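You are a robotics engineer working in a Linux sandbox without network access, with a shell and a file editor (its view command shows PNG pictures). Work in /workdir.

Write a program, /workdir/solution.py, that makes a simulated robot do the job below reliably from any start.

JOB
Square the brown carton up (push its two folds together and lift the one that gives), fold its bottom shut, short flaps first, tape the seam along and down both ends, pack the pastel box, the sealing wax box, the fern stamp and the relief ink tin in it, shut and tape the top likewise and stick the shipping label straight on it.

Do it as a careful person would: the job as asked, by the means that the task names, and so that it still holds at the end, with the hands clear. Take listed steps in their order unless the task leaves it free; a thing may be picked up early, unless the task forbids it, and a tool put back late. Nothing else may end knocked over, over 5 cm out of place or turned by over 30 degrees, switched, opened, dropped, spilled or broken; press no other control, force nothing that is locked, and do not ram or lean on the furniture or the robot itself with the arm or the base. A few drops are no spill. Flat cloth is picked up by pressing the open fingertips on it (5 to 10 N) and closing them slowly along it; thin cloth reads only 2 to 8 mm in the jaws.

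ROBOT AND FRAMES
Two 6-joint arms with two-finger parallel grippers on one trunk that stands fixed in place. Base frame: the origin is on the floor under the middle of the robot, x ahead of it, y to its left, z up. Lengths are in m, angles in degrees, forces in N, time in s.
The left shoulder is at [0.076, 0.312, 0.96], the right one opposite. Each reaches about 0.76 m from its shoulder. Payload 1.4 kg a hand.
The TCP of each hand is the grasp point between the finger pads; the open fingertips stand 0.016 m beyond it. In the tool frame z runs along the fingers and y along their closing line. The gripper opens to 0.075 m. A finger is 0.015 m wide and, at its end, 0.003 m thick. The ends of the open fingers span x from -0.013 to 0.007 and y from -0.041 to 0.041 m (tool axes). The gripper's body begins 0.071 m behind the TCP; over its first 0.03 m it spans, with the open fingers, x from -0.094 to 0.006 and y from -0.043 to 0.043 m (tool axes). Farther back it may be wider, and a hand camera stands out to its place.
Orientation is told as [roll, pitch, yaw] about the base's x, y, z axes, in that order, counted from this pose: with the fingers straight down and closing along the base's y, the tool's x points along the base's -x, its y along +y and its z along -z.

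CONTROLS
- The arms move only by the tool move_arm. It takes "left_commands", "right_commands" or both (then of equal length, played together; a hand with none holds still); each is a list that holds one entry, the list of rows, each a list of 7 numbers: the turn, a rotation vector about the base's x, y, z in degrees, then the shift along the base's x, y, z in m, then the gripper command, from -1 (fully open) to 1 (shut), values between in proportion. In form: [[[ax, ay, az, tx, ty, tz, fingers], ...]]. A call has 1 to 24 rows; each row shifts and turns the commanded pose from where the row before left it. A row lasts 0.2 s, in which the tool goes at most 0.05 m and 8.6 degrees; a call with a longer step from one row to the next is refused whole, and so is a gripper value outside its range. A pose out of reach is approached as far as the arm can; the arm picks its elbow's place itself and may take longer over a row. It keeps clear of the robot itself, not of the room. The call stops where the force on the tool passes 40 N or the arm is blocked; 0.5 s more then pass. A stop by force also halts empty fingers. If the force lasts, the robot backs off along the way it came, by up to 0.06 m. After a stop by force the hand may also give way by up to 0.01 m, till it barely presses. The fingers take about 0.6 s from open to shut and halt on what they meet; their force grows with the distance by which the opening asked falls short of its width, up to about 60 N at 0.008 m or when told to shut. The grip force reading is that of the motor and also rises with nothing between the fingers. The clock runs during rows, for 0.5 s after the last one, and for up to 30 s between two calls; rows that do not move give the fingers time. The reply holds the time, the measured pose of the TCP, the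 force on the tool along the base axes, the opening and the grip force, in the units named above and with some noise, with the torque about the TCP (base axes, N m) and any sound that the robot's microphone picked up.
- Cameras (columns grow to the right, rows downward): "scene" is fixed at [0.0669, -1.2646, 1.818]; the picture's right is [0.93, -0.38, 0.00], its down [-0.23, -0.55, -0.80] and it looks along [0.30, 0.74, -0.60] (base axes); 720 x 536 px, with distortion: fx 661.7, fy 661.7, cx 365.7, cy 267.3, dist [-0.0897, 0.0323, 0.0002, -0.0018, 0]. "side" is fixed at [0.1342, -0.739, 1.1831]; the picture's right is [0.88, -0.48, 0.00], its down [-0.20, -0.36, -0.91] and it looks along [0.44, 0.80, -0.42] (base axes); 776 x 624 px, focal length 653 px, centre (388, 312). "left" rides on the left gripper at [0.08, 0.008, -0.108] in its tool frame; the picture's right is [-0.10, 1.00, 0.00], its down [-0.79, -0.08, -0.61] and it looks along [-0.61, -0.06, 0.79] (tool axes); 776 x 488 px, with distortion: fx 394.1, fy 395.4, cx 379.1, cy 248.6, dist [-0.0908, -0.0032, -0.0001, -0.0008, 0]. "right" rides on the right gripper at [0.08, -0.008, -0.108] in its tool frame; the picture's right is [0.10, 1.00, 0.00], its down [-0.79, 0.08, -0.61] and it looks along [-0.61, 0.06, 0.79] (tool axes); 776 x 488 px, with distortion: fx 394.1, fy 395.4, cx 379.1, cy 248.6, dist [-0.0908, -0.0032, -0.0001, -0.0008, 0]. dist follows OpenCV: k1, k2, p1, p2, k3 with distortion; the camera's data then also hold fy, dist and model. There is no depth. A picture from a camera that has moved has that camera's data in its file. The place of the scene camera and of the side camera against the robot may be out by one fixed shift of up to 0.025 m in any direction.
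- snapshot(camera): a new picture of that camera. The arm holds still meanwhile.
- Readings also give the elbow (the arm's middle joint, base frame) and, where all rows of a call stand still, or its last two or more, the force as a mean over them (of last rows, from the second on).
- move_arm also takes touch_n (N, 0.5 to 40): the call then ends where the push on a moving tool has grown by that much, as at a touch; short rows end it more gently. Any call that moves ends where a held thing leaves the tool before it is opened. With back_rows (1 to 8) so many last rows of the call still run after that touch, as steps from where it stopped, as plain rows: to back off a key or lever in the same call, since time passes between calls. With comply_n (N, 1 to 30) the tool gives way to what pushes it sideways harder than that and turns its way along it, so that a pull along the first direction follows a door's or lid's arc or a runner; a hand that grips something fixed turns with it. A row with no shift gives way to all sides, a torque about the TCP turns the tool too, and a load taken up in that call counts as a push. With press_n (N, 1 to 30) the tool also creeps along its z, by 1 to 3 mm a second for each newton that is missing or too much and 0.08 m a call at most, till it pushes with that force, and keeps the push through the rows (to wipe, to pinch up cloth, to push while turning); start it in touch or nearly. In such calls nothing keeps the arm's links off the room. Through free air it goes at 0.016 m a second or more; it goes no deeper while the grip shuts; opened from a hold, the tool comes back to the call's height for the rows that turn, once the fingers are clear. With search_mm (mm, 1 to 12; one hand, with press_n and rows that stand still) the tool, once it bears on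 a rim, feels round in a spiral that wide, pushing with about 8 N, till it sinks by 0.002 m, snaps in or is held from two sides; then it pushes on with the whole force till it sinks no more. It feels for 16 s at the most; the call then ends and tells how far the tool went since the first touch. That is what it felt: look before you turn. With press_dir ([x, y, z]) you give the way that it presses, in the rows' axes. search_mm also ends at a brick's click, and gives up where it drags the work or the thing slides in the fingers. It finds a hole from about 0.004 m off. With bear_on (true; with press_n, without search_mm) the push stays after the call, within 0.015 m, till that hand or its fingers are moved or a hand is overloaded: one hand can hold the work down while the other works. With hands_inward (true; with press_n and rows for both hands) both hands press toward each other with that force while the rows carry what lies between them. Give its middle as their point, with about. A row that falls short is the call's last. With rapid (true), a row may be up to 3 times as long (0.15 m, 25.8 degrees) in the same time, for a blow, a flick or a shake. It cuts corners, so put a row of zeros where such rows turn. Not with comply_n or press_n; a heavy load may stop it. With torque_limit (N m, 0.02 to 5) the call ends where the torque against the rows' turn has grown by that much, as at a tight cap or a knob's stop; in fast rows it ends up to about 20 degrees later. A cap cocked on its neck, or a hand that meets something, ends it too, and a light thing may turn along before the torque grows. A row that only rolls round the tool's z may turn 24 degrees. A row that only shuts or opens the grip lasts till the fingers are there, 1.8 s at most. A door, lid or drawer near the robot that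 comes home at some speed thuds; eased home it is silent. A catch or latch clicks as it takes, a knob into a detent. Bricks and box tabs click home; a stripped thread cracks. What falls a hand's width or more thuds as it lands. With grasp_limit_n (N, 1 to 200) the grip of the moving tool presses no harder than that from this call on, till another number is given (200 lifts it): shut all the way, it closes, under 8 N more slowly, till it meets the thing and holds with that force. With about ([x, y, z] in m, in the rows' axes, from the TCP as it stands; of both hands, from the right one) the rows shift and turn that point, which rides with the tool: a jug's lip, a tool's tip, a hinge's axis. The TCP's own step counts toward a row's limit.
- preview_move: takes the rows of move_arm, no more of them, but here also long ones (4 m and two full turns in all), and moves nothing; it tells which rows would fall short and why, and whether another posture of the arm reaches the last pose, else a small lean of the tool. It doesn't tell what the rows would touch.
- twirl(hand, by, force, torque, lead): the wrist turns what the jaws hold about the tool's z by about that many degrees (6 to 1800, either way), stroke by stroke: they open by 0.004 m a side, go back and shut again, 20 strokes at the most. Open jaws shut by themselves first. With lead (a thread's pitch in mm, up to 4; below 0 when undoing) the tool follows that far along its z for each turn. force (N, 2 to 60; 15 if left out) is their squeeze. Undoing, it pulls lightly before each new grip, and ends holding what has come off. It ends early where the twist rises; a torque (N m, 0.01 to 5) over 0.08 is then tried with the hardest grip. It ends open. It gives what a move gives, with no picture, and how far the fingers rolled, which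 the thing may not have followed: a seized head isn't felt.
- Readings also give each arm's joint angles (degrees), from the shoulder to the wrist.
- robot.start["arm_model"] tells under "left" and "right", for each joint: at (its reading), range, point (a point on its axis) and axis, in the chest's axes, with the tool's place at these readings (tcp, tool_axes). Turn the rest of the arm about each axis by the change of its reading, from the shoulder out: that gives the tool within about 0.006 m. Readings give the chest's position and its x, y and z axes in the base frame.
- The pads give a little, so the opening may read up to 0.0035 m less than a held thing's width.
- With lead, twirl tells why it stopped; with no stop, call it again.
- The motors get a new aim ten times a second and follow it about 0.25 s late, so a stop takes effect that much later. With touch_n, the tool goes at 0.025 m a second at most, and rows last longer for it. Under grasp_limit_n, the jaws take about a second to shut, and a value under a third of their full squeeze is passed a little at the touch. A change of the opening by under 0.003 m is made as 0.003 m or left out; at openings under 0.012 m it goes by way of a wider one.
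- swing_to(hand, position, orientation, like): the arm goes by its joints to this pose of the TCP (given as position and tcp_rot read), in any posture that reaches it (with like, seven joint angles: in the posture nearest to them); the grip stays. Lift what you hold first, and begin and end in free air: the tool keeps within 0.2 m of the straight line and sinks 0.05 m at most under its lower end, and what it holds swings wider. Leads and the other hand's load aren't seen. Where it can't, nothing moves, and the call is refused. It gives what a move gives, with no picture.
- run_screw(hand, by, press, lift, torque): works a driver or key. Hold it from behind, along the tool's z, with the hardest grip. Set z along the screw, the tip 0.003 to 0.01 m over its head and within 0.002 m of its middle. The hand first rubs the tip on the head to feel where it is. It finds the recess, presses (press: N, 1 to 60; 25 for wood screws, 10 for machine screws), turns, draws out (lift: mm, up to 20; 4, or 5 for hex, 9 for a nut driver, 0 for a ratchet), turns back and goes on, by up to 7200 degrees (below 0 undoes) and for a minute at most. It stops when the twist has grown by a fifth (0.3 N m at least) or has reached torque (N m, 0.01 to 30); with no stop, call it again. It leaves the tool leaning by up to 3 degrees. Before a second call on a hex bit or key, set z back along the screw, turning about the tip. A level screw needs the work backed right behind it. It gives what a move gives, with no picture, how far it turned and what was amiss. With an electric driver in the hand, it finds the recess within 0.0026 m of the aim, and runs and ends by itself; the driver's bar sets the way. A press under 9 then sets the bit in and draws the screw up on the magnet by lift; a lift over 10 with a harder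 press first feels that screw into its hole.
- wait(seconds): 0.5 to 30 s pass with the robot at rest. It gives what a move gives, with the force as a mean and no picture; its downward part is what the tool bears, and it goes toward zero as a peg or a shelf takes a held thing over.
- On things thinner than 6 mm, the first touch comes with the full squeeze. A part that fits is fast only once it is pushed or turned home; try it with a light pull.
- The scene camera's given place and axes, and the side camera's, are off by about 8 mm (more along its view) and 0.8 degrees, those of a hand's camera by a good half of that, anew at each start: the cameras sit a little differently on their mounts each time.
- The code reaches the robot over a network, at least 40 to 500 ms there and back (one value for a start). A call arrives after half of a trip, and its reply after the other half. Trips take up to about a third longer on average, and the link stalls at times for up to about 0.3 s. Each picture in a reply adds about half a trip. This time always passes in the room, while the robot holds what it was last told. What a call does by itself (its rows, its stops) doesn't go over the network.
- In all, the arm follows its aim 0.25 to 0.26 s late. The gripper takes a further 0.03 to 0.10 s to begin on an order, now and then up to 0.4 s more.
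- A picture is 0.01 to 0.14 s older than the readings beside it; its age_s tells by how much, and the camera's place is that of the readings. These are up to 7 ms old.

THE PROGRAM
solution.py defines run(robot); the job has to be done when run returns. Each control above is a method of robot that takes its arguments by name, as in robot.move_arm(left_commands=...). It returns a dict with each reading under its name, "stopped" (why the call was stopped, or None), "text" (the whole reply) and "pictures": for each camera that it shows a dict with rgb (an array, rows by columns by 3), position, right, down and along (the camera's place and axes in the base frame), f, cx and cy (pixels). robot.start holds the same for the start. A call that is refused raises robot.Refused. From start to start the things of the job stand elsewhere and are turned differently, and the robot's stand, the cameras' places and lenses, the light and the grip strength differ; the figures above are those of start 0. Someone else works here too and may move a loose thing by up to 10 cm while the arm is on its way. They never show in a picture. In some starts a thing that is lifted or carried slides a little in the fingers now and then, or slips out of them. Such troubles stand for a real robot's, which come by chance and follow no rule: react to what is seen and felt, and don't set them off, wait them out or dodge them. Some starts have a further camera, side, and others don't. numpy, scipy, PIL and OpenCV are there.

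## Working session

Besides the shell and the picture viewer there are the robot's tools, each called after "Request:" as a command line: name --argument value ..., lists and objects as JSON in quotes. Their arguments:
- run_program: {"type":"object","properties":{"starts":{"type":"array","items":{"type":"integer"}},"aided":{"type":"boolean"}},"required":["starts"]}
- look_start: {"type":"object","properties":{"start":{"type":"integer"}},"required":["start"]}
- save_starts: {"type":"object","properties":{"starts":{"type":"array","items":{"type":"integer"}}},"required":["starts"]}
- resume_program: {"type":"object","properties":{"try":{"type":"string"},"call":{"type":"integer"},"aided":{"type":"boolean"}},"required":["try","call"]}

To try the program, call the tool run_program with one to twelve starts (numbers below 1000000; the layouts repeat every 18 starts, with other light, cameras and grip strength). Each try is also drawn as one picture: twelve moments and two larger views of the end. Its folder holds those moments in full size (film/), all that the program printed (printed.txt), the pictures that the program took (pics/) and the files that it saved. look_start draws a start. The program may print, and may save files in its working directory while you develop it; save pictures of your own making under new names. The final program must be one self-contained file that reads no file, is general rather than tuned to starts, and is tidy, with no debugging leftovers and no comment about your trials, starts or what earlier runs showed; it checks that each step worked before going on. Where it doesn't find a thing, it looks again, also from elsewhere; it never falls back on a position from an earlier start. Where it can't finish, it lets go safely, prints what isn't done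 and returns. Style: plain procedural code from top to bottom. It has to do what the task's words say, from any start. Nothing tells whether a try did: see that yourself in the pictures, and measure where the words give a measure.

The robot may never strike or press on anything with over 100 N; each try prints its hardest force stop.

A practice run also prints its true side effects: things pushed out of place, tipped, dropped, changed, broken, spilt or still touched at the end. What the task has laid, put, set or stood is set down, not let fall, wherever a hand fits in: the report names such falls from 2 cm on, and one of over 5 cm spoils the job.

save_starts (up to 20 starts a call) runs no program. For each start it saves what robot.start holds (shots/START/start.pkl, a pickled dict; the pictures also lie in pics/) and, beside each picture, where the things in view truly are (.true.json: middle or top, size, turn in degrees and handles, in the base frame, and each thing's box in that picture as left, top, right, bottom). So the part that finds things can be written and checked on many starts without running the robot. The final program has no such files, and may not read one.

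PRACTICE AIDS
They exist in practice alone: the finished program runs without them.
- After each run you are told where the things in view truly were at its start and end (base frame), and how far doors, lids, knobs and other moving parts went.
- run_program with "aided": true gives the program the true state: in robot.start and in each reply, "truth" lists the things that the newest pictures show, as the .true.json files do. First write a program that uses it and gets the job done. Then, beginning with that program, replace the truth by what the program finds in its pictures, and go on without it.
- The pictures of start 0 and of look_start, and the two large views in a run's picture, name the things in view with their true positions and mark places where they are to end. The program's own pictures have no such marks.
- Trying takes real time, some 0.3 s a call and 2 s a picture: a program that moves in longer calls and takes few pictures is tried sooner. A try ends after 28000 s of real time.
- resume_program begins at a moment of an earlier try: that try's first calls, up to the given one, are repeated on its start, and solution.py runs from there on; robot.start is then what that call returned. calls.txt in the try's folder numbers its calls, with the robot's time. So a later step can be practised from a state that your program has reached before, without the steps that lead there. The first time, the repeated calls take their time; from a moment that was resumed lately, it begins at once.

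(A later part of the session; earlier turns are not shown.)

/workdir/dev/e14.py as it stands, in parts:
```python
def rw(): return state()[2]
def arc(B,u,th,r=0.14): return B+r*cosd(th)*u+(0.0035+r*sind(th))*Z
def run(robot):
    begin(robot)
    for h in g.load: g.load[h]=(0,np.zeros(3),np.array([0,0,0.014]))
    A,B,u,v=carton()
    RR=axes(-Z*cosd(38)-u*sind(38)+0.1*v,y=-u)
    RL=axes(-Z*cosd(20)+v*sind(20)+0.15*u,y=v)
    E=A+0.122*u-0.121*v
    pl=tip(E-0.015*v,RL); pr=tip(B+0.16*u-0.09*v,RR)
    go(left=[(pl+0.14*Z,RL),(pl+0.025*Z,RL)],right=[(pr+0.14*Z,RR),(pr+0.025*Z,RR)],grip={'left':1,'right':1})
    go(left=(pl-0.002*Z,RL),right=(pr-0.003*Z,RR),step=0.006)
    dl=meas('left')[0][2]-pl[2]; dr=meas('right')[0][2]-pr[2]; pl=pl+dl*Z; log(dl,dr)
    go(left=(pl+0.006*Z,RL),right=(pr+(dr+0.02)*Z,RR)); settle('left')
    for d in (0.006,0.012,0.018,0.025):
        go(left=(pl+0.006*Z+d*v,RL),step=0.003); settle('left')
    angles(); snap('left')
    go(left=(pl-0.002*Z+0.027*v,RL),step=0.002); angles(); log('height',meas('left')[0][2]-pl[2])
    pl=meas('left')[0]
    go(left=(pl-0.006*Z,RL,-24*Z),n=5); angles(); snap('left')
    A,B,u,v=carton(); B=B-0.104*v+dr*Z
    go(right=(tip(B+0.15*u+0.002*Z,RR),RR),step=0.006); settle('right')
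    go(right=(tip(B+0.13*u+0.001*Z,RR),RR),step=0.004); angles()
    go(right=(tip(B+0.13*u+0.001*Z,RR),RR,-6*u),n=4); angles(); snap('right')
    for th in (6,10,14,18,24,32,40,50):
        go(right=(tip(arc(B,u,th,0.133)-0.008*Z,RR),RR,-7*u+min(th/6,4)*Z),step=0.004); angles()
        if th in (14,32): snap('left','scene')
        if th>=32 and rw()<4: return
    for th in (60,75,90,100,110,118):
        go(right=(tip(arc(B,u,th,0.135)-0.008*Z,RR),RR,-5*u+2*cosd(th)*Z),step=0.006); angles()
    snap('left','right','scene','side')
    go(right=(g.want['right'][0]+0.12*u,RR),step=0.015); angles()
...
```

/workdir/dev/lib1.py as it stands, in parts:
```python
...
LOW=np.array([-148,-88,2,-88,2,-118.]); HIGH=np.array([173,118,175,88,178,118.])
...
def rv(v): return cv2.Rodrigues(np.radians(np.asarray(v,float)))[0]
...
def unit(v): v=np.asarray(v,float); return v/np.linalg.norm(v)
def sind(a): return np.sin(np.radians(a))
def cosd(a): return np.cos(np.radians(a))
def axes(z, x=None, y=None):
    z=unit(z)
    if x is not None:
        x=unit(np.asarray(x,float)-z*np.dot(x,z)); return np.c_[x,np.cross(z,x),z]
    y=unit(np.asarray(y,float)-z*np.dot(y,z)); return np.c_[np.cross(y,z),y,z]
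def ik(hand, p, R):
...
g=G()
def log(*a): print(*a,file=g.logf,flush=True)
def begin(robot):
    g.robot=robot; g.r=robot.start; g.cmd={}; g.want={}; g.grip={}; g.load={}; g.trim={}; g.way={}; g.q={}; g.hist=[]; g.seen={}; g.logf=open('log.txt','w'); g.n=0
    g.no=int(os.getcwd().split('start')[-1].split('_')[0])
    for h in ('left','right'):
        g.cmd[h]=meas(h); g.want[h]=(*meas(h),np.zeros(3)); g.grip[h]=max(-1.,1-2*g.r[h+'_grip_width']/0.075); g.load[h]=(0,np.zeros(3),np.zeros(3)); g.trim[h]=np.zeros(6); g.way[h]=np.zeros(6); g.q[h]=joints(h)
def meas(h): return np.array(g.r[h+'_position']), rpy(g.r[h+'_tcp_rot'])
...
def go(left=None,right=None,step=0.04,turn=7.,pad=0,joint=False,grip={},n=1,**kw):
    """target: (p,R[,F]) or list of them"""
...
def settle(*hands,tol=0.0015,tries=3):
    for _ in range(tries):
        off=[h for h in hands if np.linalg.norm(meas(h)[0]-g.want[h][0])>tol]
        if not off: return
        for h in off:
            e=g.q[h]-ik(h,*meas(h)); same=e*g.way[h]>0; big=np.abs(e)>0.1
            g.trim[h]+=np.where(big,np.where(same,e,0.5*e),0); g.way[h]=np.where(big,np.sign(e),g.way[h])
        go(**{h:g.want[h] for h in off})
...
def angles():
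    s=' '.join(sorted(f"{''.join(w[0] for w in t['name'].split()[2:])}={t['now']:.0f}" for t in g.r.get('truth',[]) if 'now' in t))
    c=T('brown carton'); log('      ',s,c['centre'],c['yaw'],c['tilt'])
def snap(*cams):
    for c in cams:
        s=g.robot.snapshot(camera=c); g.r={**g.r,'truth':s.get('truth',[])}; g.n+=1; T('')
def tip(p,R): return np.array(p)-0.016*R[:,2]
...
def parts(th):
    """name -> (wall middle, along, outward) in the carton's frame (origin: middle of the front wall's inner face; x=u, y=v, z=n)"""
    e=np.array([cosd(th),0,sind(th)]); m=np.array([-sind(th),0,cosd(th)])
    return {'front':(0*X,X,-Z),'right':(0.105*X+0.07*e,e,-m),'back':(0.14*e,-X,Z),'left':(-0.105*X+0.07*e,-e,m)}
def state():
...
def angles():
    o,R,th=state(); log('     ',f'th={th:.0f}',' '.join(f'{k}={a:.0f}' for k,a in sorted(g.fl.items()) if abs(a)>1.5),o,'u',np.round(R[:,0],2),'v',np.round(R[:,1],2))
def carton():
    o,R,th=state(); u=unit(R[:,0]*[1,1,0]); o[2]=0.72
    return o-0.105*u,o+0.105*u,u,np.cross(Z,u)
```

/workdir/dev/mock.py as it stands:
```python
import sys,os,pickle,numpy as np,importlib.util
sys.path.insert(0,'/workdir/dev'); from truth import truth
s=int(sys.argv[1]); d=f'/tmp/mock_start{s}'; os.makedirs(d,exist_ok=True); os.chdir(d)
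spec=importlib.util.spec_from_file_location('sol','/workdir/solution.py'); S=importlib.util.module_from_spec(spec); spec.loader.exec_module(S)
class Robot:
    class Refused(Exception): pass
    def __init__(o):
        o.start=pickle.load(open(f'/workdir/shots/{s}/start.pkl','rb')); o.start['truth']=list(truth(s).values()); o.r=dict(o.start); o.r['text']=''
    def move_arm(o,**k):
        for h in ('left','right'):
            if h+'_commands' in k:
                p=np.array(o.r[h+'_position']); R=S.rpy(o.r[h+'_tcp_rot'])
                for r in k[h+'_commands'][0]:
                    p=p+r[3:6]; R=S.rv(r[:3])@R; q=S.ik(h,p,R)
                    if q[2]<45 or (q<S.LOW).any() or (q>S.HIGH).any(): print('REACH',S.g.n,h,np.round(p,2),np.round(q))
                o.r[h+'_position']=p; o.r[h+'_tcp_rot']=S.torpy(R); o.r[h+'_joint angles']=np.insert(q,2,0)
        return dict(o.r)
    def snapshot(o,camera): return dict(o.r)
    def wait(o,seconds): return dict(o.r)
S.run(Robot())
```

```bash
cd /workdir; r=$(ls -d runs/* | tail -1); dev/lg2 $r/log.txt 130 | head -80; dev/pics
```

```text
 #1 l p=[401 -027 0.76 ] e=[-2 -1 0] [-0.1 0 -0 ] F=[2 -1 1]
 #1 r p=[355 -288 755] e=[-0 -1 -3] [0.1 0.2 0.1] F=[0 1 3]
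 #2 l p=[401 -026 743] e=[-2 0 10] [-0 -0 -0] F=[-3 2 9]
 #2 r p=[353 -286 734] e=[-2 0 4] [1.1 0.3 0.1] F=[-6 -1 11]
008431260908523641 0013543999020145803
 #3 l p=[0.4 -025 745] e=[-3 1 -4] [0.3 0.3 -0.3] F=[1 -0 -2]
 #3 r p=[355 -286 756] e=[-0 1 2] [1.1 -0.8 0.1] F=[2 -1 -2]
 #4 l p=[403 -026 751] e=[0 1 1] [-0 0.1 -0.1] F=[0 -0 -3]
 #5 l p=[409 -028 753] e=[0 0 4] [-0.3 -0 0.2] F=[-5 4 2]
 #6 l p=[412 -029 751] e=[3 -1 1] [-0.3 -0.5 0.3] F=[-3 2 1]
 #7 l p=[406 -026 746] e=[-2 2 -4] [0.4 0.6 -0.2] F=[2 -2 -0]
 #8 l p=[407 -027 746] e=[-1 2 -3] [0.3 0.1 0 ] F=[2 -3 -2]
 #9 l p=[414 -031 749] e=[-0 -1 0] [0.3 0.1 0.1] F=[-4 4 2]
 #10 l p=[0.42 -034 749] e=[0 -1 -1] [0.1 0.4 -0.1] F=[-3 3 1]
 #11 l p=[424 -035 748] e=[-3 0 -1] [0.6 0.7 -0.1] F=[-4 4 1]
 #12 l p=[428 -035 0.75 ] e=[2 -0 1] [0.1 -0.3 0.1] F=[2 -3 -2]
 #13 l p=[427 -035 749] e=[1 -0 -0] [-0.5 -0.3 -0.1] F=[2 -2 -1]
 th=2 [545 -066 724] u [-0.38 -0.93 -0 ] v [0.93 -0.38 -0 ]
 #15 l p=[429 -037 748] e=[1 -1 6] [-0.5 -0.5 -0.3] F=[-4 1 3]
 th=2 [547 -068 724] u [-0.38 -0.92 -0 ] v [0.92 -0.38 -0 ]
height 0042000000000000925
 #16 l p=[421 -035 739] e=[-8 2 -2] [0.4 1.9 -0.7] F=[-1 -1 24]
 th=2 [547 -068 724] u [-0.38 -0.92 -0 ] v [0.92 -0.38 -0 ]
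 #18 r p=[346 -272 736] e=[-2 0 -0] [0.2 0.4 0.1] F=[-0 -0 2]
 #19 r p=[348 -272 734] e=[-1 1 -2] [0.2 -0 -0.2] F=[2 -1 2]
 #20 r p=[349 -274 735] e=[1 -2 -0] [-0.4 -0.2 0.1] F=[-2 1 -2]
 #21 r p=[0.35 -272 738] e=[2 0 2] [-0.2 -0.3 -0.1] F=[2 -2 -1]
 #22 r p=[351 -257 734] e=[-6 -3 -1] [0.1 1.2 -0.5] F=[-1 -4 4]
 th=2 [547 -068 724] u [-0.38 -0.92 -0 ] v [0.92 -0.38 -0 ]
 #23 r p=[351 -256 734] e=[-5 -2 -1] [0.5 1.4 -0.8] F=[-6 -8 6]
 th=2 [547 -068 724] u [-0.38 -0.92 -0 ] v [0.92 -0.38 -0 ]
 #25 r p=[351 -255 743] e=[-4 1 -0] [0.4 0.6 -0.3] F=[-1 -6 -3]
 th=6 [547 -068 724] u [-0.38 -0.92 0 ] v [0.92 -0.38 0 ]
 #26 r p=[352 -254 753] e=[-4 1 1] [0.2 0.7 -0.3] F=[-2 -8 -3]
 th=10 [547 -068 724] u [-0.38 -0.92 0 ] v [0.92 -0.38 0 ]
 #27 r p=[353 -253 759] e=[-4 0 -3] [-0.2 0.9 -0.5] F=[-1 -7 -7]
 th=12 [548 -068 724] u [-0.38 -0.92 -0 ] v [0.92 -0.38 -0 ]
 #30 r p=[352 -253 761] e=[-5 -2 -9] [-1.5 1.3 -0.4] F=[-2 -7 -10]
 th=12 [548 -067 724] u [-0.38 -0.92 0 ] v [0.92 -0.38 0 ]
 #31 r p=[373 -227 806] e=[13 19 22] [5.7 -3.6 1.6] F=[-0 -1 -2]
 th=2 [548 -067 724] u [-0.38 -0.93 -0 ] v [0.93 -0.38 -0 ]
 #32 r p=[378 -218 823] e=[15 20 23] [6.2 -4.2 1.9] F=[-2 -0 -2]
 th=2 [548 -067 724] u [-0.38 -0.93 -0 ] v [0.93 -0.38 -0 ]
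```

View /workdir/view/b.jpg

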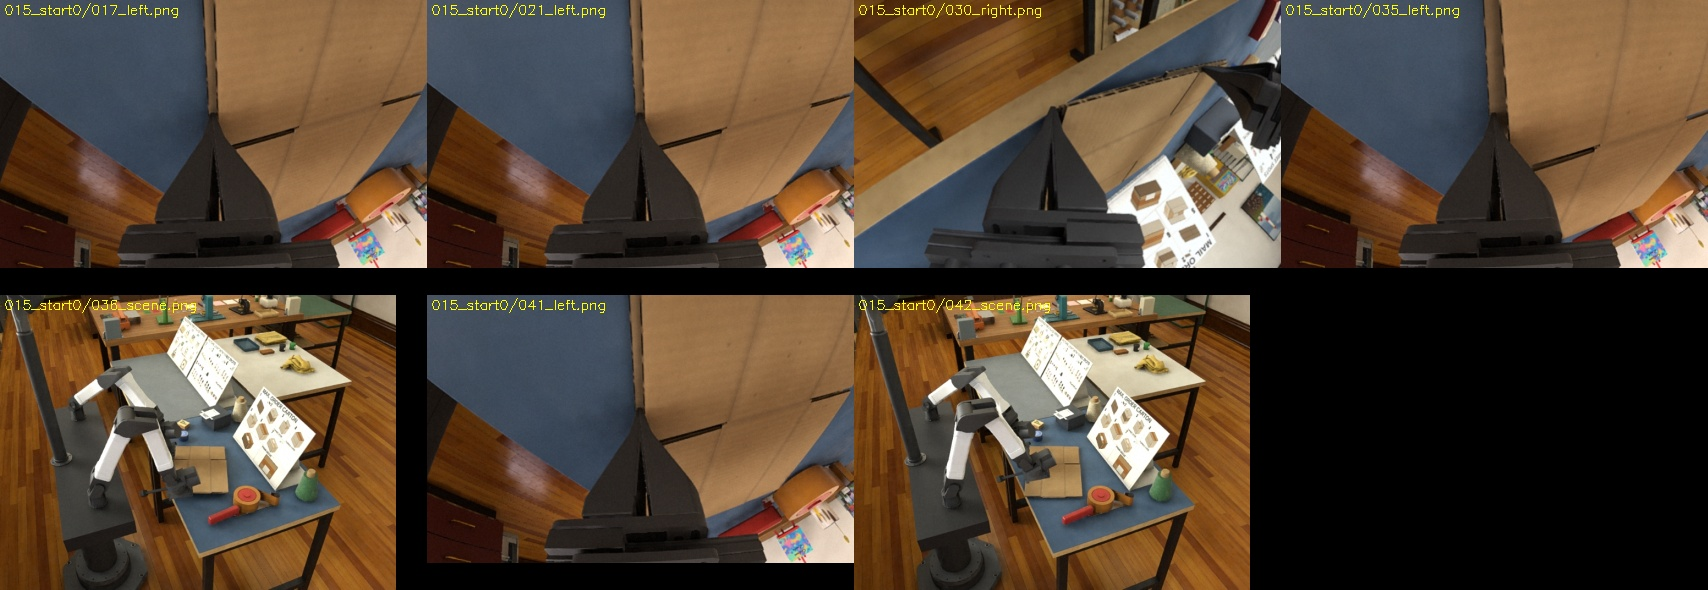

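```bash
cd /workdir
python3 - <<'E'
s=open('dev/e14.py').read()
s=s.replace("A+0.122*u","A+0.105*u").replace("RL,-24*Z),n=5)","RL,-10*Z),n=5)").replace("cosd(38)-u*sind(38)","cosd(30)-u*sind(30)")
a=s.index("    go(right=(tip(B+0.13*u+0.001*Z,RR),RR,-6*u)")
s=s[:a]+'''    go(right=(tip(B+0.13*u+0.001*Z,RR),RR,-3*u),n=4); angles()
    E=pl+0.016*RL[:,2]; R1=RL
    for th in (6,10,14,18,24,32,40,50,60,75,90,100,110,120):
        RL=rv(u*min(16,th*0.7))@R1; pl=tip(E,RL)
        go(right=(tip(arc(B,u,th,0.135)-0.008*Z,RR),RR,-(3 if th<30 else 1)*u),left=(pl-0.006*Z,RL,-10*Z),step=0.005); angles()
        if th in (32,90): snap('left','right','scene')
        if th>=32 and rw()<4: return
    snap('left','right','scene','side')
    go(right=(g.want['right'][0]+0.03*u,RR),step=0.01); angles()
    go(right=(g.want['right'][0]+0.05*u,RR),step=0.01); angles()
    go(right=(g.want['right'][0]+0.05*u,RR),step=0.01); angles()
    g.r=g.robot.wait(seconds=5); angles()
    go(left=[(pl+0.01*Z,RL),(pl+0.04*Z-0.04*v,RL)],step=0.02); angles(); snap('scene','side')
'''
open('dev/e14.py','w').write(s)
E
cat dev/lib1.py dev/e14.py > solution.py; python3 dev/mock.py 0 | awk '{print $1,$2,$3}' | uniq -c
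```

```text
(no output)
```

Request:
run_program --starts '[0]' --aided true

```text
start 0: the program ran to its end; ended at 83 s after 52 calls; force stops 0; side effects: none; picture: runs/016_start0/film.png
truly, at the start (base frame, m): brown carton middle [0.54, -0.063, 0.722], turned -111.0 degrees; pastel box middle [0.405, 0.252, 0.731], turned -26.0 degrees; brown carton inside top [0.498, -0.047, 0.793], turned -111.0 degrees; sealing wax box middle [0.414, 0.148, 0.73], turned -4.0 degrees; fern stamp middle [0.572, 0.229, 0.732], turned -149.0 degrees; relief ink tin middle [0.535, 0.124, 0.737], turned 62.0 degrees; shipping label middle [0.703, 0.185, 0.795], turned -78.0 degrees; brown carton back bottom flap middle [0.409, -0.163, 0.731], turned to 0.0 degrees (shut 90.0, open 0.0); brown carton front bottom flap middle [0.459, -0.032, 0.722], turned to 0.0 degrees (shut 90.0, open 0.0); brown carton right bottom flap middle [0.4, -0.197, 0.724], turned to -0.0 degrees (shut 90.0, open 0.0); brown carton left bottom flap middle [0.476, -0.001, 0.728], turned to 0.0 degrees (shut 90.0, open 0.0); brown carton back wall middle [0.489, -0.194, 0.731], turned to 178.0 degrees (shut 90.0, open 0.0); brown carton right wall middle [0.477, -0.227, 0.724], turned to 2.0 degrees (shut 90.0, open 0.0); brown carton left wall middle [0.553, -0.031, 0.728], turned to 2.0 degrees (shut 90.0, open 0.0); brown carton back top flap middle [0.57, -0.225, 0.731], turned to 0.0 degrees (shut 90.0, open 0.0); brown carton right top flap middle [0.554, -0.256, 0.724], turned to -0.0 degrees (shut 90.0, open 0.0)
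truly, at the end (base frame, m): brown carton middle [0.549, -0.068, 0.722], turned -113.0 degrees; brown carton inside top [0.508, -0.051, 0.794], turned -113.0 degrees; sealing wax box middle [0.414, 0.148, 0.73], turned -4.0 degrees; fern stamp middle [0.572, 0.229, 0.732], turned -149.0 degrees; relief ink tin middle [0.535, 0.124, 0.737], turned 62.0 degrees; shipping label middle [0.703, 0.185, 0.795], turned -78.0 degrees; brown carton right bottom flap middle [0.423, -0.155, 0.79], turned to 1.4 degrees (shut 90.0, open 0.0); brown carton front bottom flap middle [0.469, -0.035, 0.722], turned to -0.1 degrees (shut 90.0, open 0.0); brown carton left bottom flap middle [0.505, 0.041, 0.791], turned to 0.3 degrees (shut 90.0, open 0.0); brown carton back bottom flap middle [0.452, -0.076, 0.859], turned to -0.9 degrees (shut 90.0, open 0.0); brown carton right wall middle [0.498, -0.187, 0.789], turned to 71.0 degrees (shut 90.0, open 0.0); brown carton back wall middle [0.531, -0.11, 0.858], turned to 109.0 degrees (shut 90.0, open 0.0); brown carton left wall middle [0.581, 0.009, 0.791], turned to 71.0 degrees (shut 90.0, open 0.0); brown carton right top flap middle [0.574, -0.219, 0.789], turned to -0.0 degrees (shut 90.0, open 0.0); brown carton back top flap middle [0.611, -0.144, 0.858], turned to 0.0 degrees (shut 90.0, open 0.0); brown carton front top flap middle [0.628, -0.102, 0.722], turned to 0.3 degrees (shut 90.0, open 0.0)
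truly, parts that move: brown carton back bottom flap turns from 90 (shut) to 0 (open) degrees: 0 at the start, -0.9 to 0 on the way, -0.9 at the end; brown carton front bottom flap turns from 90 (shut) to 0 (open) degrees: 0 at the start, -1.4 to 0.3 on the way, -0.1 at the end; brown carton right bottom flap turns from 90 (shut) to 0 (open) degrees: -0 at the start, -0.1 to 5.7 on the way, 1.4 at the end; brown carton left bottom flap turns from 90 (shut) to 0 (open) degrees: 0 at the start, 0 to 0.3 on the way, 0.3 at the end; brown carton back wall turns from 90 (shut) to 0 (open) degrees: 178 at the start, 59.1 to 178 on the way, 109 at the end; brown carton right wall turns from 90 (shut) to 0 (open) degrees: 2 at the start, 2 to 120.9 on the way, 71 at the end; brown carton left wall turns from 90 (shut) to 0 (open) degrees: 2 at the start, 2 to 120.9 on the way, 71 at the end; brown carton back top flap turns from 90 (shut) to 0 (open) degrees: 0 at the start, 0 to 0 on the way, 0 at the end
```

```bash
cd /workdir; r=$(ls -d runs/* | tail -1); dev/lg2 $r/log.txt 130 | sed -n '/height/,$p' | grep -v '^ #.* l p' | sed 's/ u \[.*//'; dev/pics
```

```text
height 0036000000000000476
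 th=2 [547 -069 724]
 #18 r p=[346 -0.27 736] e=[-2 -0 -1] [0.5 0.5 -0 ] F=[0 -0 2]
 #19 r p=[348 -269 736] e=[-0 0 -1] [-0.3 0.2 0.2] F=[-0 -1 -1]
 #20 r p=[353 -256 734] e=[-2 -5 -2] [-0.7 0.6 -0.5] F=[-5 -5 5]
 th=2 [547 -069 724]
 #21 r p=[353 -255 735] e=[-2 -4 -1] [-0.6 0.8 -0.6] F=[-4 -6 5]
 th=2 [548 -069 724]
 #22 r p=[353 -256 744] e=[-1 -0 -0] [-0.5 -0 0.1] F=[-2 -1 -3]
 th=6 [548 -069 724]
 #23 r p=[354 -254 752] e=[-0 -0 -1] [-0.4 -0.1 0.2] F=[-1 -5 -4]
 th=9 [548 -069 724]
 #24 r p=[355 -253 761] e=[-0 -1 -1] [-0.7 0 0.1] F=[-1 -4 -3]
 th=12 [548 -069 724]
 #25 r p=[356 -251 769] e=[-1 -1 -3] [-0.9 0.1 -0.1] F=[-2 -3 -4]
 th=16 rb=2 [548 -069 724]
 #26 r p=[357 -248 782] e=[-1 -2 -3] [-1.1 0.1 -0.2] F=[-2 -4 -3]
 th=21 rb=2 [548 -068 724]
 #27 r p=[0.36 -242 797] e=[-2 -5 -5] [-1.7 0.4 -0.2] F=[-2 -3 -3]
 th=27 rb=2 [548 -068 725]
 #31 r p=[363 -234 812] e=[-3 -7 -5] [-1.9 0.7 -0.4] F=[-2 -2 -2]
 th=34 rb=3 [548 -068 724]
 #32 r p=[369 -219 0.83 ] e=[-3 -7 -4] [-1.9 1 -0.4] F=[-1 -2 -2]
 th=45 rb=4 [548 -068 724]
 #33 r p=[377 -0.2 846] e=[-3 -6 -1] [-1.5 0.9 -0.4] F=[-2 -3 -1]
 th=56 rb=6 [548 -068 724]
 #34 r p=[0.39 -166 858] e=[-3 -2 -2] [-0.7 1.2 -0.3] F=[-5 -3 0]
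 th=72 rb=5 [548 -068 724]
 #35 r p=[402 -135 861] e=[-4 -4 -5] [-1.1 1.5 -0.3] F=[-3 -3 0]
 th=87 rb=6 [548 -068 724]
 #39 r p=[412 -113 859] e=[-4 -2 -4] [-1 1 -0.2] F=[-4 -4 1]
 th=98 rb=6 [549 -068 724]
 #40 r p=[421 -0.09 857] e=[-3 -1 -0] [-0.5 0.7 -0.1] F=[-0 -2 1]
 th=110 rb=6 [548 -068 724]
 #41 r p=[431 -069 846] e=[-2 0 -1] [-0.3 0.5 -0 ] F=[-4 -3 2]
 th=121 rb=6 [548 -068 724]
 #46 r p=[0.42 -096 847] e=[-1 1 -1] [0.1 -0.1 0.4] F=[4 1 -1]
 th=110 rb=3 [549 -068 724]
 #47 r p=[402 -144 846] e=[0 -1 -1] [-0.4 0.1 -0.1] F=[3 1 0]
 th=86 rb=2 [549 -068 724]
 #48 r p=[383 -188 849] e=[1 1 2] [-0.1 0 0.2] F=[4 0 -1]
 th=71 [549 -068 724]
 th=71 [549 -068 724]
 th=71 [549 -068 724]
```

View /workdir/view/b.jpg

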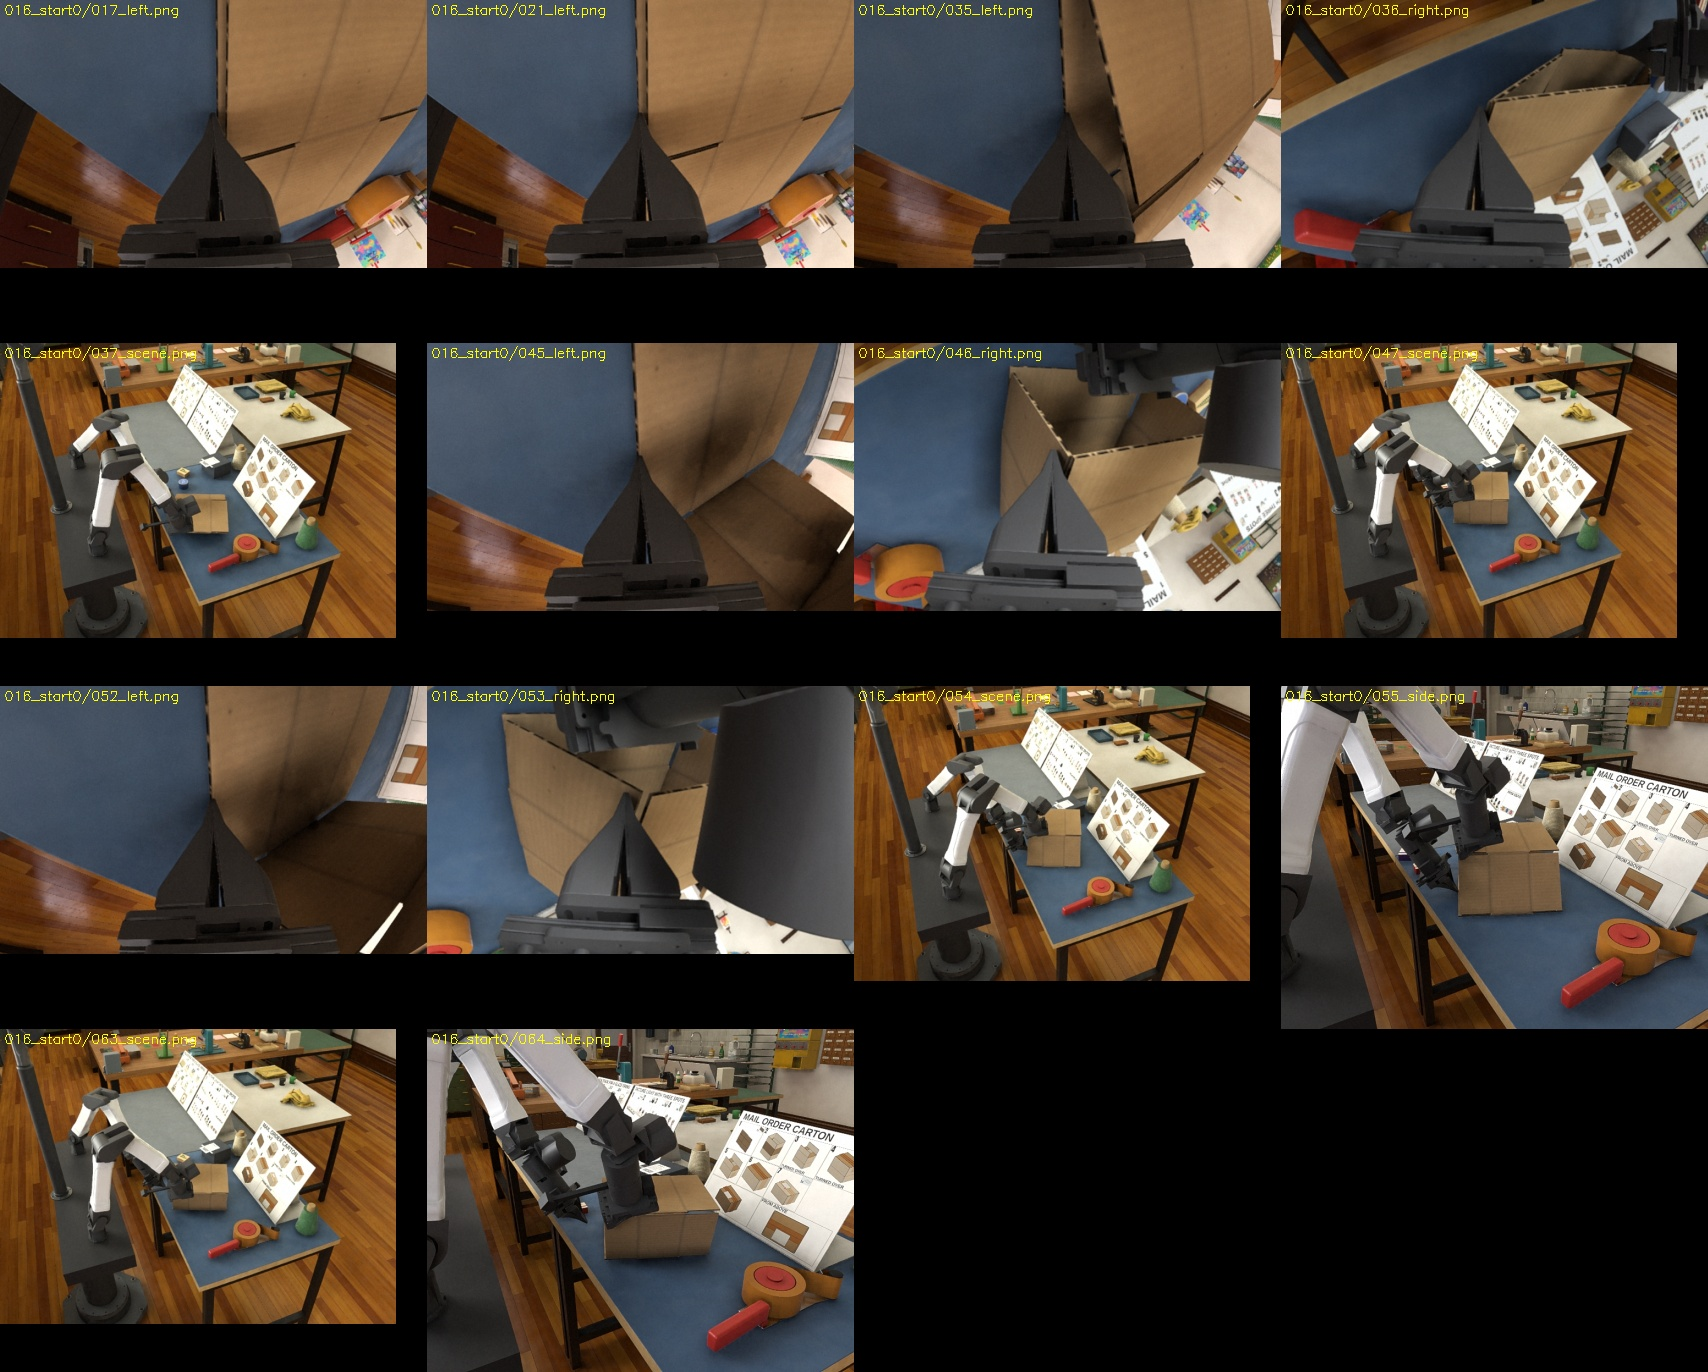

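```bash
cd /workdir
cat > /tmp/r.py <<'E'
import sys; sys.path.insert(0,'/workdir/dev')
from lib1 import *
def hold(c,a,half,phi,beta,s,cam):
    f=np.cross(a,Z); d=f*cosd(phi)-Z*sind(phi); z=d*cosd(beta)-s*a*sind(beta); R=axes(z,x=-s*a*cam)
    return c+s*half*a-R@[0.005,0,0.016],R
def mg(q): return min((q-LOW).min(),(HIGH-q).min(),q[2]-42)
for half in (0.1085,0.0735):
 for beta,cam in ((15,1),(30,1),(50,-1)):
  for c in ((0.36,-0.1),(0.42,0),(0.42,-0.1),(0.42,-0.2),(0.48,-0.1),(0.48,-0.2)):
    out=''
    for h,s in (('left',1),('right',-1)):
        ok=[p for p in range(-40,180,5) if mg(ik(h,*hold(np.array([*c,0.84]),Y,half,p,beta,s,cam)))>6]
        out+=f' {h} {ok[0] if ok else None}..{ok[-1] if ok else None}'
    print(half,beta,cam,c,out)
E
python3 /tmp/r.py
```

```text
0.1085 15 1 (0.36, -0.1)  left 20..20 right 45..120
0.1085 15 1 (0.42, 0)  left 25..115 right 25..115
0.1085 15 1 (0.42, -0.1)  left 20..30 right 25..110
0.1085 15 1 (0.42, -0.2)  left 10..20 right 20..110
0.1085 15 1 (0.48, -0.1)  left 15..40 right 20..105
0.1085 15 1 (0.48, -0.2)  left 5..25 right 20..100
0.1085 30 1 (0.36, -0.1)  left 30..135 right 35..125
0.1085 30 1 (0.42, 0)  left 25..120 right 25..120
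0.1085 30 1 (0.42, -0.1)  left 25..45 right 25..115
0.1085 30 1 (0.42, -0.2)  left 15..30 right 15..105
0.1085 30 1 (0.48, -0.1)  left 15..110 right 20..105
0.1085 30 1 (0.48, -0.2)  left 10..35 right 10..95
0.1085 50 -1 (0.36, -0.1)  left 30..140 right 40..120
0.1085 50 -1 (0.42, 0)  left 30..120 right 30..120
0.1085 50 -1 (0.42, -0.1)  left 25..125 right 25..110
0.1085 50 -1 (0.42, -0.2)  left 15..120 right None..None
0.1085 50 -1 (0.48, -0.1)  left 20..110 right 20..105
0.1085 50 -1 (0.48, -0.2)  left 10..100 right 10..15
0.0735 15 1 (0.36, -0.1)  left 20..20 right 45..120
0.0735 15 1 (0.42, 0)  left 25..115 right 25..115
0.0735 15 1 (0.42, -0.1)  left 15..25 right 25..110
0.0735 15 1 (0.42, -0.2)  left 5..15 right 25..110
0.0735 15 1 (0.48, -0.1)  left 10..30 right 20..105
0.0735 15 1 (0.48, -0.2)  left 5..20 right 20..100
0.0735 30 1 (0.36, -0.1)  left 25..30 right 40..125
0.0735 30 1 (0.42, 0)  left 25..120 right 25..120
0.0735 30 1 (0.42, -0.1)  left 20..35 right 25..115
0.0735 30 1 (0.42, -0.2)  left 10..25 right 20..110
0.0735 30 1 (0.48, -0.1)  left 15..45 right 20..105
0.0735 30 1 (0.48, -0.2)  left 5..30 right 15..100
0.0735 50 -1 (0.36, -0.1)  left 25..145 right 45..125
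0.0735 50 -1 (0.42, 0)  left 30..125 right 30..125
0.0735 50 -1 (0.42, -0.1)  left 20..125 right 25..115
0.0735 50 -1 (0.42, -0.2)  left 10..115 right 15..100
0.0735 50 -1 (0.48, -0.1)  left 15..105 right 20..105
0.0735 50 -1 (0.48, -0.2)  left 5..95 right 15..95
```

```bash
cd /workdir; sed -i 's/R=axes(z,x=-s\*a\*cam)/R=axes(z,y=a)/; s/for beta,cam in .*/for beta,cam in ((32,1),):/; s/for c in (.*/for c in ((0.33,-0.15),(0.36,-0.1),(0.36,-0.25),(0.42,0),(0.42,-0.1),(0.42,-0.2),(0.48,-0.1),(0.48,-0.2),(0.54,-0.1)):/' /tmp/r.py; python3 /tmp/r.py
```

```text
0.1085 32 1 (0.33, -0.15)  left 15..130 right 35..120
0.1085 32 1 (0.36, -0.1)  left 15..125 right 30..120
0.1085 32 1 (0.36, -0.25)  left 5..105 right 10..105
0.1085 32 1 (0.42, 0)  left 20..110 right 20..110
0.1085 32 1 (0.42, -0.1)  left 15..110 right 20..110
0.1085 32 1 (0.42, -0.2)  left 5..95 right 15..100
0.1085 32 1 (0.48, -0.1)  left 10..90 right 15..95
0.1085 32 1 (0.48, -0.2)  left 0..80 right 10..90
0.1085 32 1 (0.54, -0.1)  left 5..75 right 10..80
0.0735 32 1 (0.33, -0.15)  left 10..130 right 40..120
0.0735 32 1 (0.36, -0.1)  left 15..125 right 30..120
0.0735 32 1 (0.36, -0.25)  left 0..95 right 15..110
0.0735 32 1 (0.42, 0)  left 15..115 right 15..115
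0.0735 32 1 (0.42, -0.1)  left 10..105 right 20..110
0.0735 32 1 (0.42, -0.2)  left 5..90 right 15..105
0.0735 32 1 (0.48, -0.1)  left 5..85 right 15..95
0.0735 32 1 (0.48, -0.2)  left 0..75 right 10..95
0.0735 32 1 (0.54, -0.1)  left 0..70 right 10..80
```

```bash
cd /workdir; cat > dev/m1.py <<'E'
def rw(): return state()[2]
def arc(B,u,th,r=0.14): return B+r*cosd(th)*u+(0.0035+r*sind(th))*Z
def box():
    o,R,th=state(); return o+R@[0.07*cosd(th),0,0.07*sind(th)],R,th
def square():
    A,B,u,v=carton()
    RR=axes(-Z*cosd(30)-u*sind(30)+0.1*v,y=-u)
    RL=axes(-Z*cosd(20)+v*sind(20)+0.15*u,y=v)
    E=A+0.105*u-0.121*v
    pl=tip(E-0.015*v,RL); pr=tip(B+0.16*u-0.09*v,RR)
    go(left=[(pl+0.14*Z,RL),(pl+0.025*Z,RL)],right=[(pr+0.14*Z,RR),(pr+0.025*Z,RR)],grip={'left':1,'right':1})
    go(left=(pl-0.002*Z,RL),right=(pr-0.003*Z,RR),step=0.006)
    dl=meas('left')[0][2]-pl[2]; dr=meas('right')[0][2]-pr[2]; pl=pl+dl*Z; log(dl,dr)
    go(left=(pl+0.006*Z,RL),right=(pr+(dr+0.02)*Z,RR)); settle('left')
    for d in (0.006,0.012,0.018,0.025):
        go(left=(pl+0.006*Z+d*v,RL),step=0.003); settle('left')
    go(left=(pl-0.002*Z+0.027*v,RL),step=0.002); angles(); log('height',meas('left')[0][2]-pl[2])
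    pl=meas('left')[0]
    go(left=(pl-0.006*Z,RL,-10*Z),n=5)
    A,B,u,v=carton(); B=B-0.104*v+dr*Z
    go(right=(tip(B+0.15*u+0.002*Z,RR),RR),step=0.006); settle('right')
    go(right=(tip(B+0.13*u+0.001*Z,RR),RR),step=0.004)
    go(right=(tip(B+0.13*u+0.001*Z,RR),RR,-3*u),n=4)
    E=pl+0.016*RL[:,2]; R1=RL; R2=RR
    for th in (6,14,24,40,60,90,110,125,140):
        RL=rv(u*min(16,th*0.7))@R1; pl=tip(E,RL); RR=rv(-u*np.clip(th-60,0,40)*0.4)@R2
        go(right=(tip(arc(B,u,th,0.135)-0.008*Z,RR),RR,-(3 if th<30 else 1)*u),left=(pl-0.006*Z,RL,-10*Z),step=0.006); angles()
    go(right=[(tip(arc(B,u,th,0.135)-0.008*Z,RR),RR) for th in (125,110,90,70)],step=0.015); angles()
    go(left=[(pl+0.01*Z,RL),(pl+0.04*Z-0.04*v,RL)],right=[g.want['right'],(g.want['right'][0]+0.03*Z,RR)],step=0.02); angles(); snap('scene')
def quarter(c,a,half,depth,height,c1,a1,off,p0=25,p1=108):
    """c centre, a squeeze axis (to the left); off: offset of the pivot toward the near side"""
    def hold(c,a,k,s,gap,F=0):
        f=np.cross(a,Z); phi=p0+(p1-p0)*k; d=f*cosd(phi)-Z*sind(phi); R=axes(d*cosd(32)-s*a*sind(32),y=a)
        return tip(c+rv(a*90*k)@(-off*f)+s*(half+0.002+gap)*a,R),R,-s*F*a
    def both(f): return dict(left=f(1),right=f(-1))
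    go(**both(lambda s:[hold(c+0.12*Z,a,0,s,0.06),hold(c,a,0,s,0.03)]),grip={'left':1,'right':1}); settle('left','right',tol=0.003)
    go(**both(lambda s:hold(c,a,0,s,0)),step=0.008); angles()
    go(**both(lambda s:hold(c,a,0,s,0,7)),n=5); angles()
    def at(k):
        z=0.72+depth/2*sind(90*k)+height/2*cosd(90*k)+0.012*min(1,8*k,8*(1-k)); m=c+(c1-c)*k; m[2]=z
        return m,unit(a+(a1-a)*k),k
    for ks in ((0.06,0.125,0.25),(0.375,0.5),(0.625,0.75,0.875),(0.94,1)):
        go(**both(lambda s:[hold(*at(k),s,0,7) for k in ks]),step=0.012,turn=4); angles()
    snap('scene')
    m=at(1)[0]-0.004*Z
    go(**both(lambda s:hold(m,a1,1,s,0,7))); go(**both(lambda s:hold(m,a1,1,s,0.004)),n=5); angles()
    go(**both(lambda s:hold(m,a1,1,s,0.03)),step=0.01); angles()
    go(**both(lambda s:(m+s*(half+0.08)*a1+0.15*Z-0.03*X,axes(-Z+0.3*X,y=a1))),step=0.025); angles(); snap('scene')
def shorts():
    c,R,th=box(); up=R[:,1]*np.sign(R[2,1]); a=unit(parts(th)['left'][2]@R.T*[1,1,0]); e=unit(-R[:,0]*[1,1,0]); f=np.cross(a,Z)
    def push(s,ang,gap=0):
        r=Z*cosd(ang)-s*a*sind(ang); n=s*a*cosd(ang)+Z*sind(ang); lean=35-15*min(ang,90)/90
        R=axes(-Z*cosd(lean)-s*a*sind(lean),y=a)
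        return tip(c+0.0467*Z+s*0.1068*e+0.025*f+0.052*r+(0.004+gap)*n,R),R
    def both(f): return dict(left=f(1),right=f(-1))
    go(**both(lambda s:push(s,0,0.025)),grip={'left':1,'right':1}); settle('left','right',tol=0.003)
    for an in (0,15,30,45,60,75,90,105,120):
        go(**both(lambda s:push(s,an)),step=0.008); angles()
    snap('left','scene','side')
    go(**both(lambda s:[push(s,an) for an in (100,80,60,40,20,0)]),step=0.012); angles(); snap('scene')
def run(robot):
    begin(robot)
    for h in g.load: g.load[h]=(0,np.zeros(3),np.array([0,0,0.014]))
    square()
    c,R,th=box(); quarter(c,-R[:,0],0.1085,0.243,0.147,np.array([0.42,-0.10,0]),Y,0.025)
    shorts()
E
cat dev/lib1.py dev/m1.py > solution.py; python3 dev/mock.py 0 | awk '{print $1,$2,$3}' | uniq -c
```

```text
      2 REACH 42 right
      4 REACH 46 right
      5 REACH 47 right
      3 REACH 48 right
      5 REACH 58 left
      1 REACH 59 left
      1 REACH 60 left
      1 REACH 61 left
      4 REACH 62 left
      2 REACH 63 left
      2 REACH 64 left
      2 REACH 65 left
      2 REACH 66 left
      2 REACH 67 left
      2 REACH 68 left
      2 REACH 69 left
      2 REACH 70 left
     12 REACH 74 left
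```

Request:
run_program --starts '[0]' --aided true

```text
start 0: the program ran to its end; ended at 109 s after 59 calls; force stops 0; side effects: none; picture: runs/017_start0/film.png
truly, at the start (base frame, m): brown carton middle [0.54, -0.063, 0.722], turned -111.0 degrees; pastel box middle [0.405, 0.252, 0.731], turned -26.0 degrees; brown carton inside top [0.498, -0.047, 0.793], turned -111.0 degrees; sealing wax box middle [0.414, 0.148, 0.73], turned -4.0 degrees; fern stamp middle [0.572, 0.229, 0.732], turned -149.0 degrees; relief ink tin middle [0.535, 0.124, 0.737], turned 62.0 degrees; shipping label middle [0.703, 0.185, 0.795], turned -78.0 degrees; brown carton back bottom flap middle [0.409, -0.163, 0.731], turned to 0.0 degrees (shut 90.0, open 0.0); brown carton front bottom flap middle [0.459, -0.032, 0.722], turned to 0.0 degrees (shut 90.0, open 0.0); brown carton right bottom flap middle [0.4, -0.197, 0.724], turned to -0.0 degrees (shut 90.0, open 0.0); brown carton left bottom flap middle [0.476, -0.001, 0.728], turned to 0.0 degrees (shut 90.0, open 0.0); brown carton back wall middle [0.489, -0.194, 0.731], turned to 178.0 degrees (shut 90.0, open 0.0); brown carton right wall middle [0.477, -0.227, 0.724], turned to 2.0 degrees (shut 90.0, open 0.0); brown carton left wall middle [0.553, -0.031, 0.728], turned to 2.0 degrees (shut 90.0, open 0.0); brown carton back top flap middle [0.57, -0.225, 0.731], turned to 0.0 degrees (shut 90.0, open 0.0); brown carton right top flap middle [0.554, -0.256, 0.724], turned to -0.0 degrees (shut 90.0, open 0.0)
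truly, at the end (base frame, m): brown carton middle [0.543, -0.05, 0.722], turned -97.0 degrees; pastel box middle [0.405, 0.252, 0.731], turned -26.0 degrees; brown carton inside top [0.498, -0.045, 0.793], turned -97.0 degrees; sealing wax box middle [0.414, 0.148, 0.73], turned -4.0 degrees; fern stamp middle [0.572, 0.229, 0.732], turned -149.0 degrees; relief ink tin middle [0.535, 0.124, 0.737], turned 62.0 degrees; shipping label middle [0.703, 0.185, 0.795], turned -78.0 degrees; brown carton left wall middle [0.551, 0.016, 0.782], turned to 55.5 degrees (shut 90.0, open 0.0); brown carton left bottom flap middle [0.469, 0.026, 0.782], turned to 1.3 degrees (shut 90.0, open 0.0); brown carton back wall middle [0.532, -0.129, 0.841], turned to 124.5 degrees (shut 90.0, open 0.0); brown carton right wall middle [0.524, -0.195, 0.78], turned to 55.5 degrees (shut 90.0, open 0.0); brown carton right top flap middle [0.605, -0.206, 0.78], turned to -0.0 degrees (shut 90.0, open 0.0); brown carton back top flap middle [0.618, -0.14, 0.841], turned to 0.0 degrees (shut 90.0, open 0.0); brown carton back bottom flap middle [0.447, -0.118, 0.841], turned to -0.8 degrees (shut 90.0, open 0.0); brown carton right bottom flap middle [0.442, -0.185, 0.78], turned to -1.2 degrees (shut 90.0, open 0.0); brown carton left top flap middle [0.633, 0.005, 0.782], turned to 0.0 degrees (shut 90.0, open 0.0)
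truly, parts that move: brown carton back bottom flap turns from 90 (shut) to 0 (open) degrees: 0 at the start, -1.5 to 0 on the way, -0.8 at the end; brown carton front bottom flap turns from 90 (shut) to 0 (open) degrees: 0 at the start, -1.6 to 1.2 on the way, 1 at the end; brown carton right bottom flap turns from 90 (shut) to 0 (open) degrees: -0 at the start, -1.2 to 8.8 on the way, -1.2 at the end; brown carton left bottom flap turns from 90 (shut) to 0 (open) degrees: 0 at the start, 0 to 11 on the way, 1.3 at the end; brown carton back wall turns from 90 (shut) to 0 (open) degrees: 178 at the start, 45 to 178 on the way, 124.5 at the end; brown carton right wall turns from 90 (shut) to 0 (open) degrees: 2 at the start, 2 to 135 on the way, 55.5 at the end; brown carton left wall turns from 90 (shut) to 0 (open) degrees: 2 at the start, 2 to 135 on the way, 55.5 at the end; brown carton back top flap turns from 90 (shut) to 0 (open) degrees: 0 at the start, 0 to 0 on the way, 0 at the end
```

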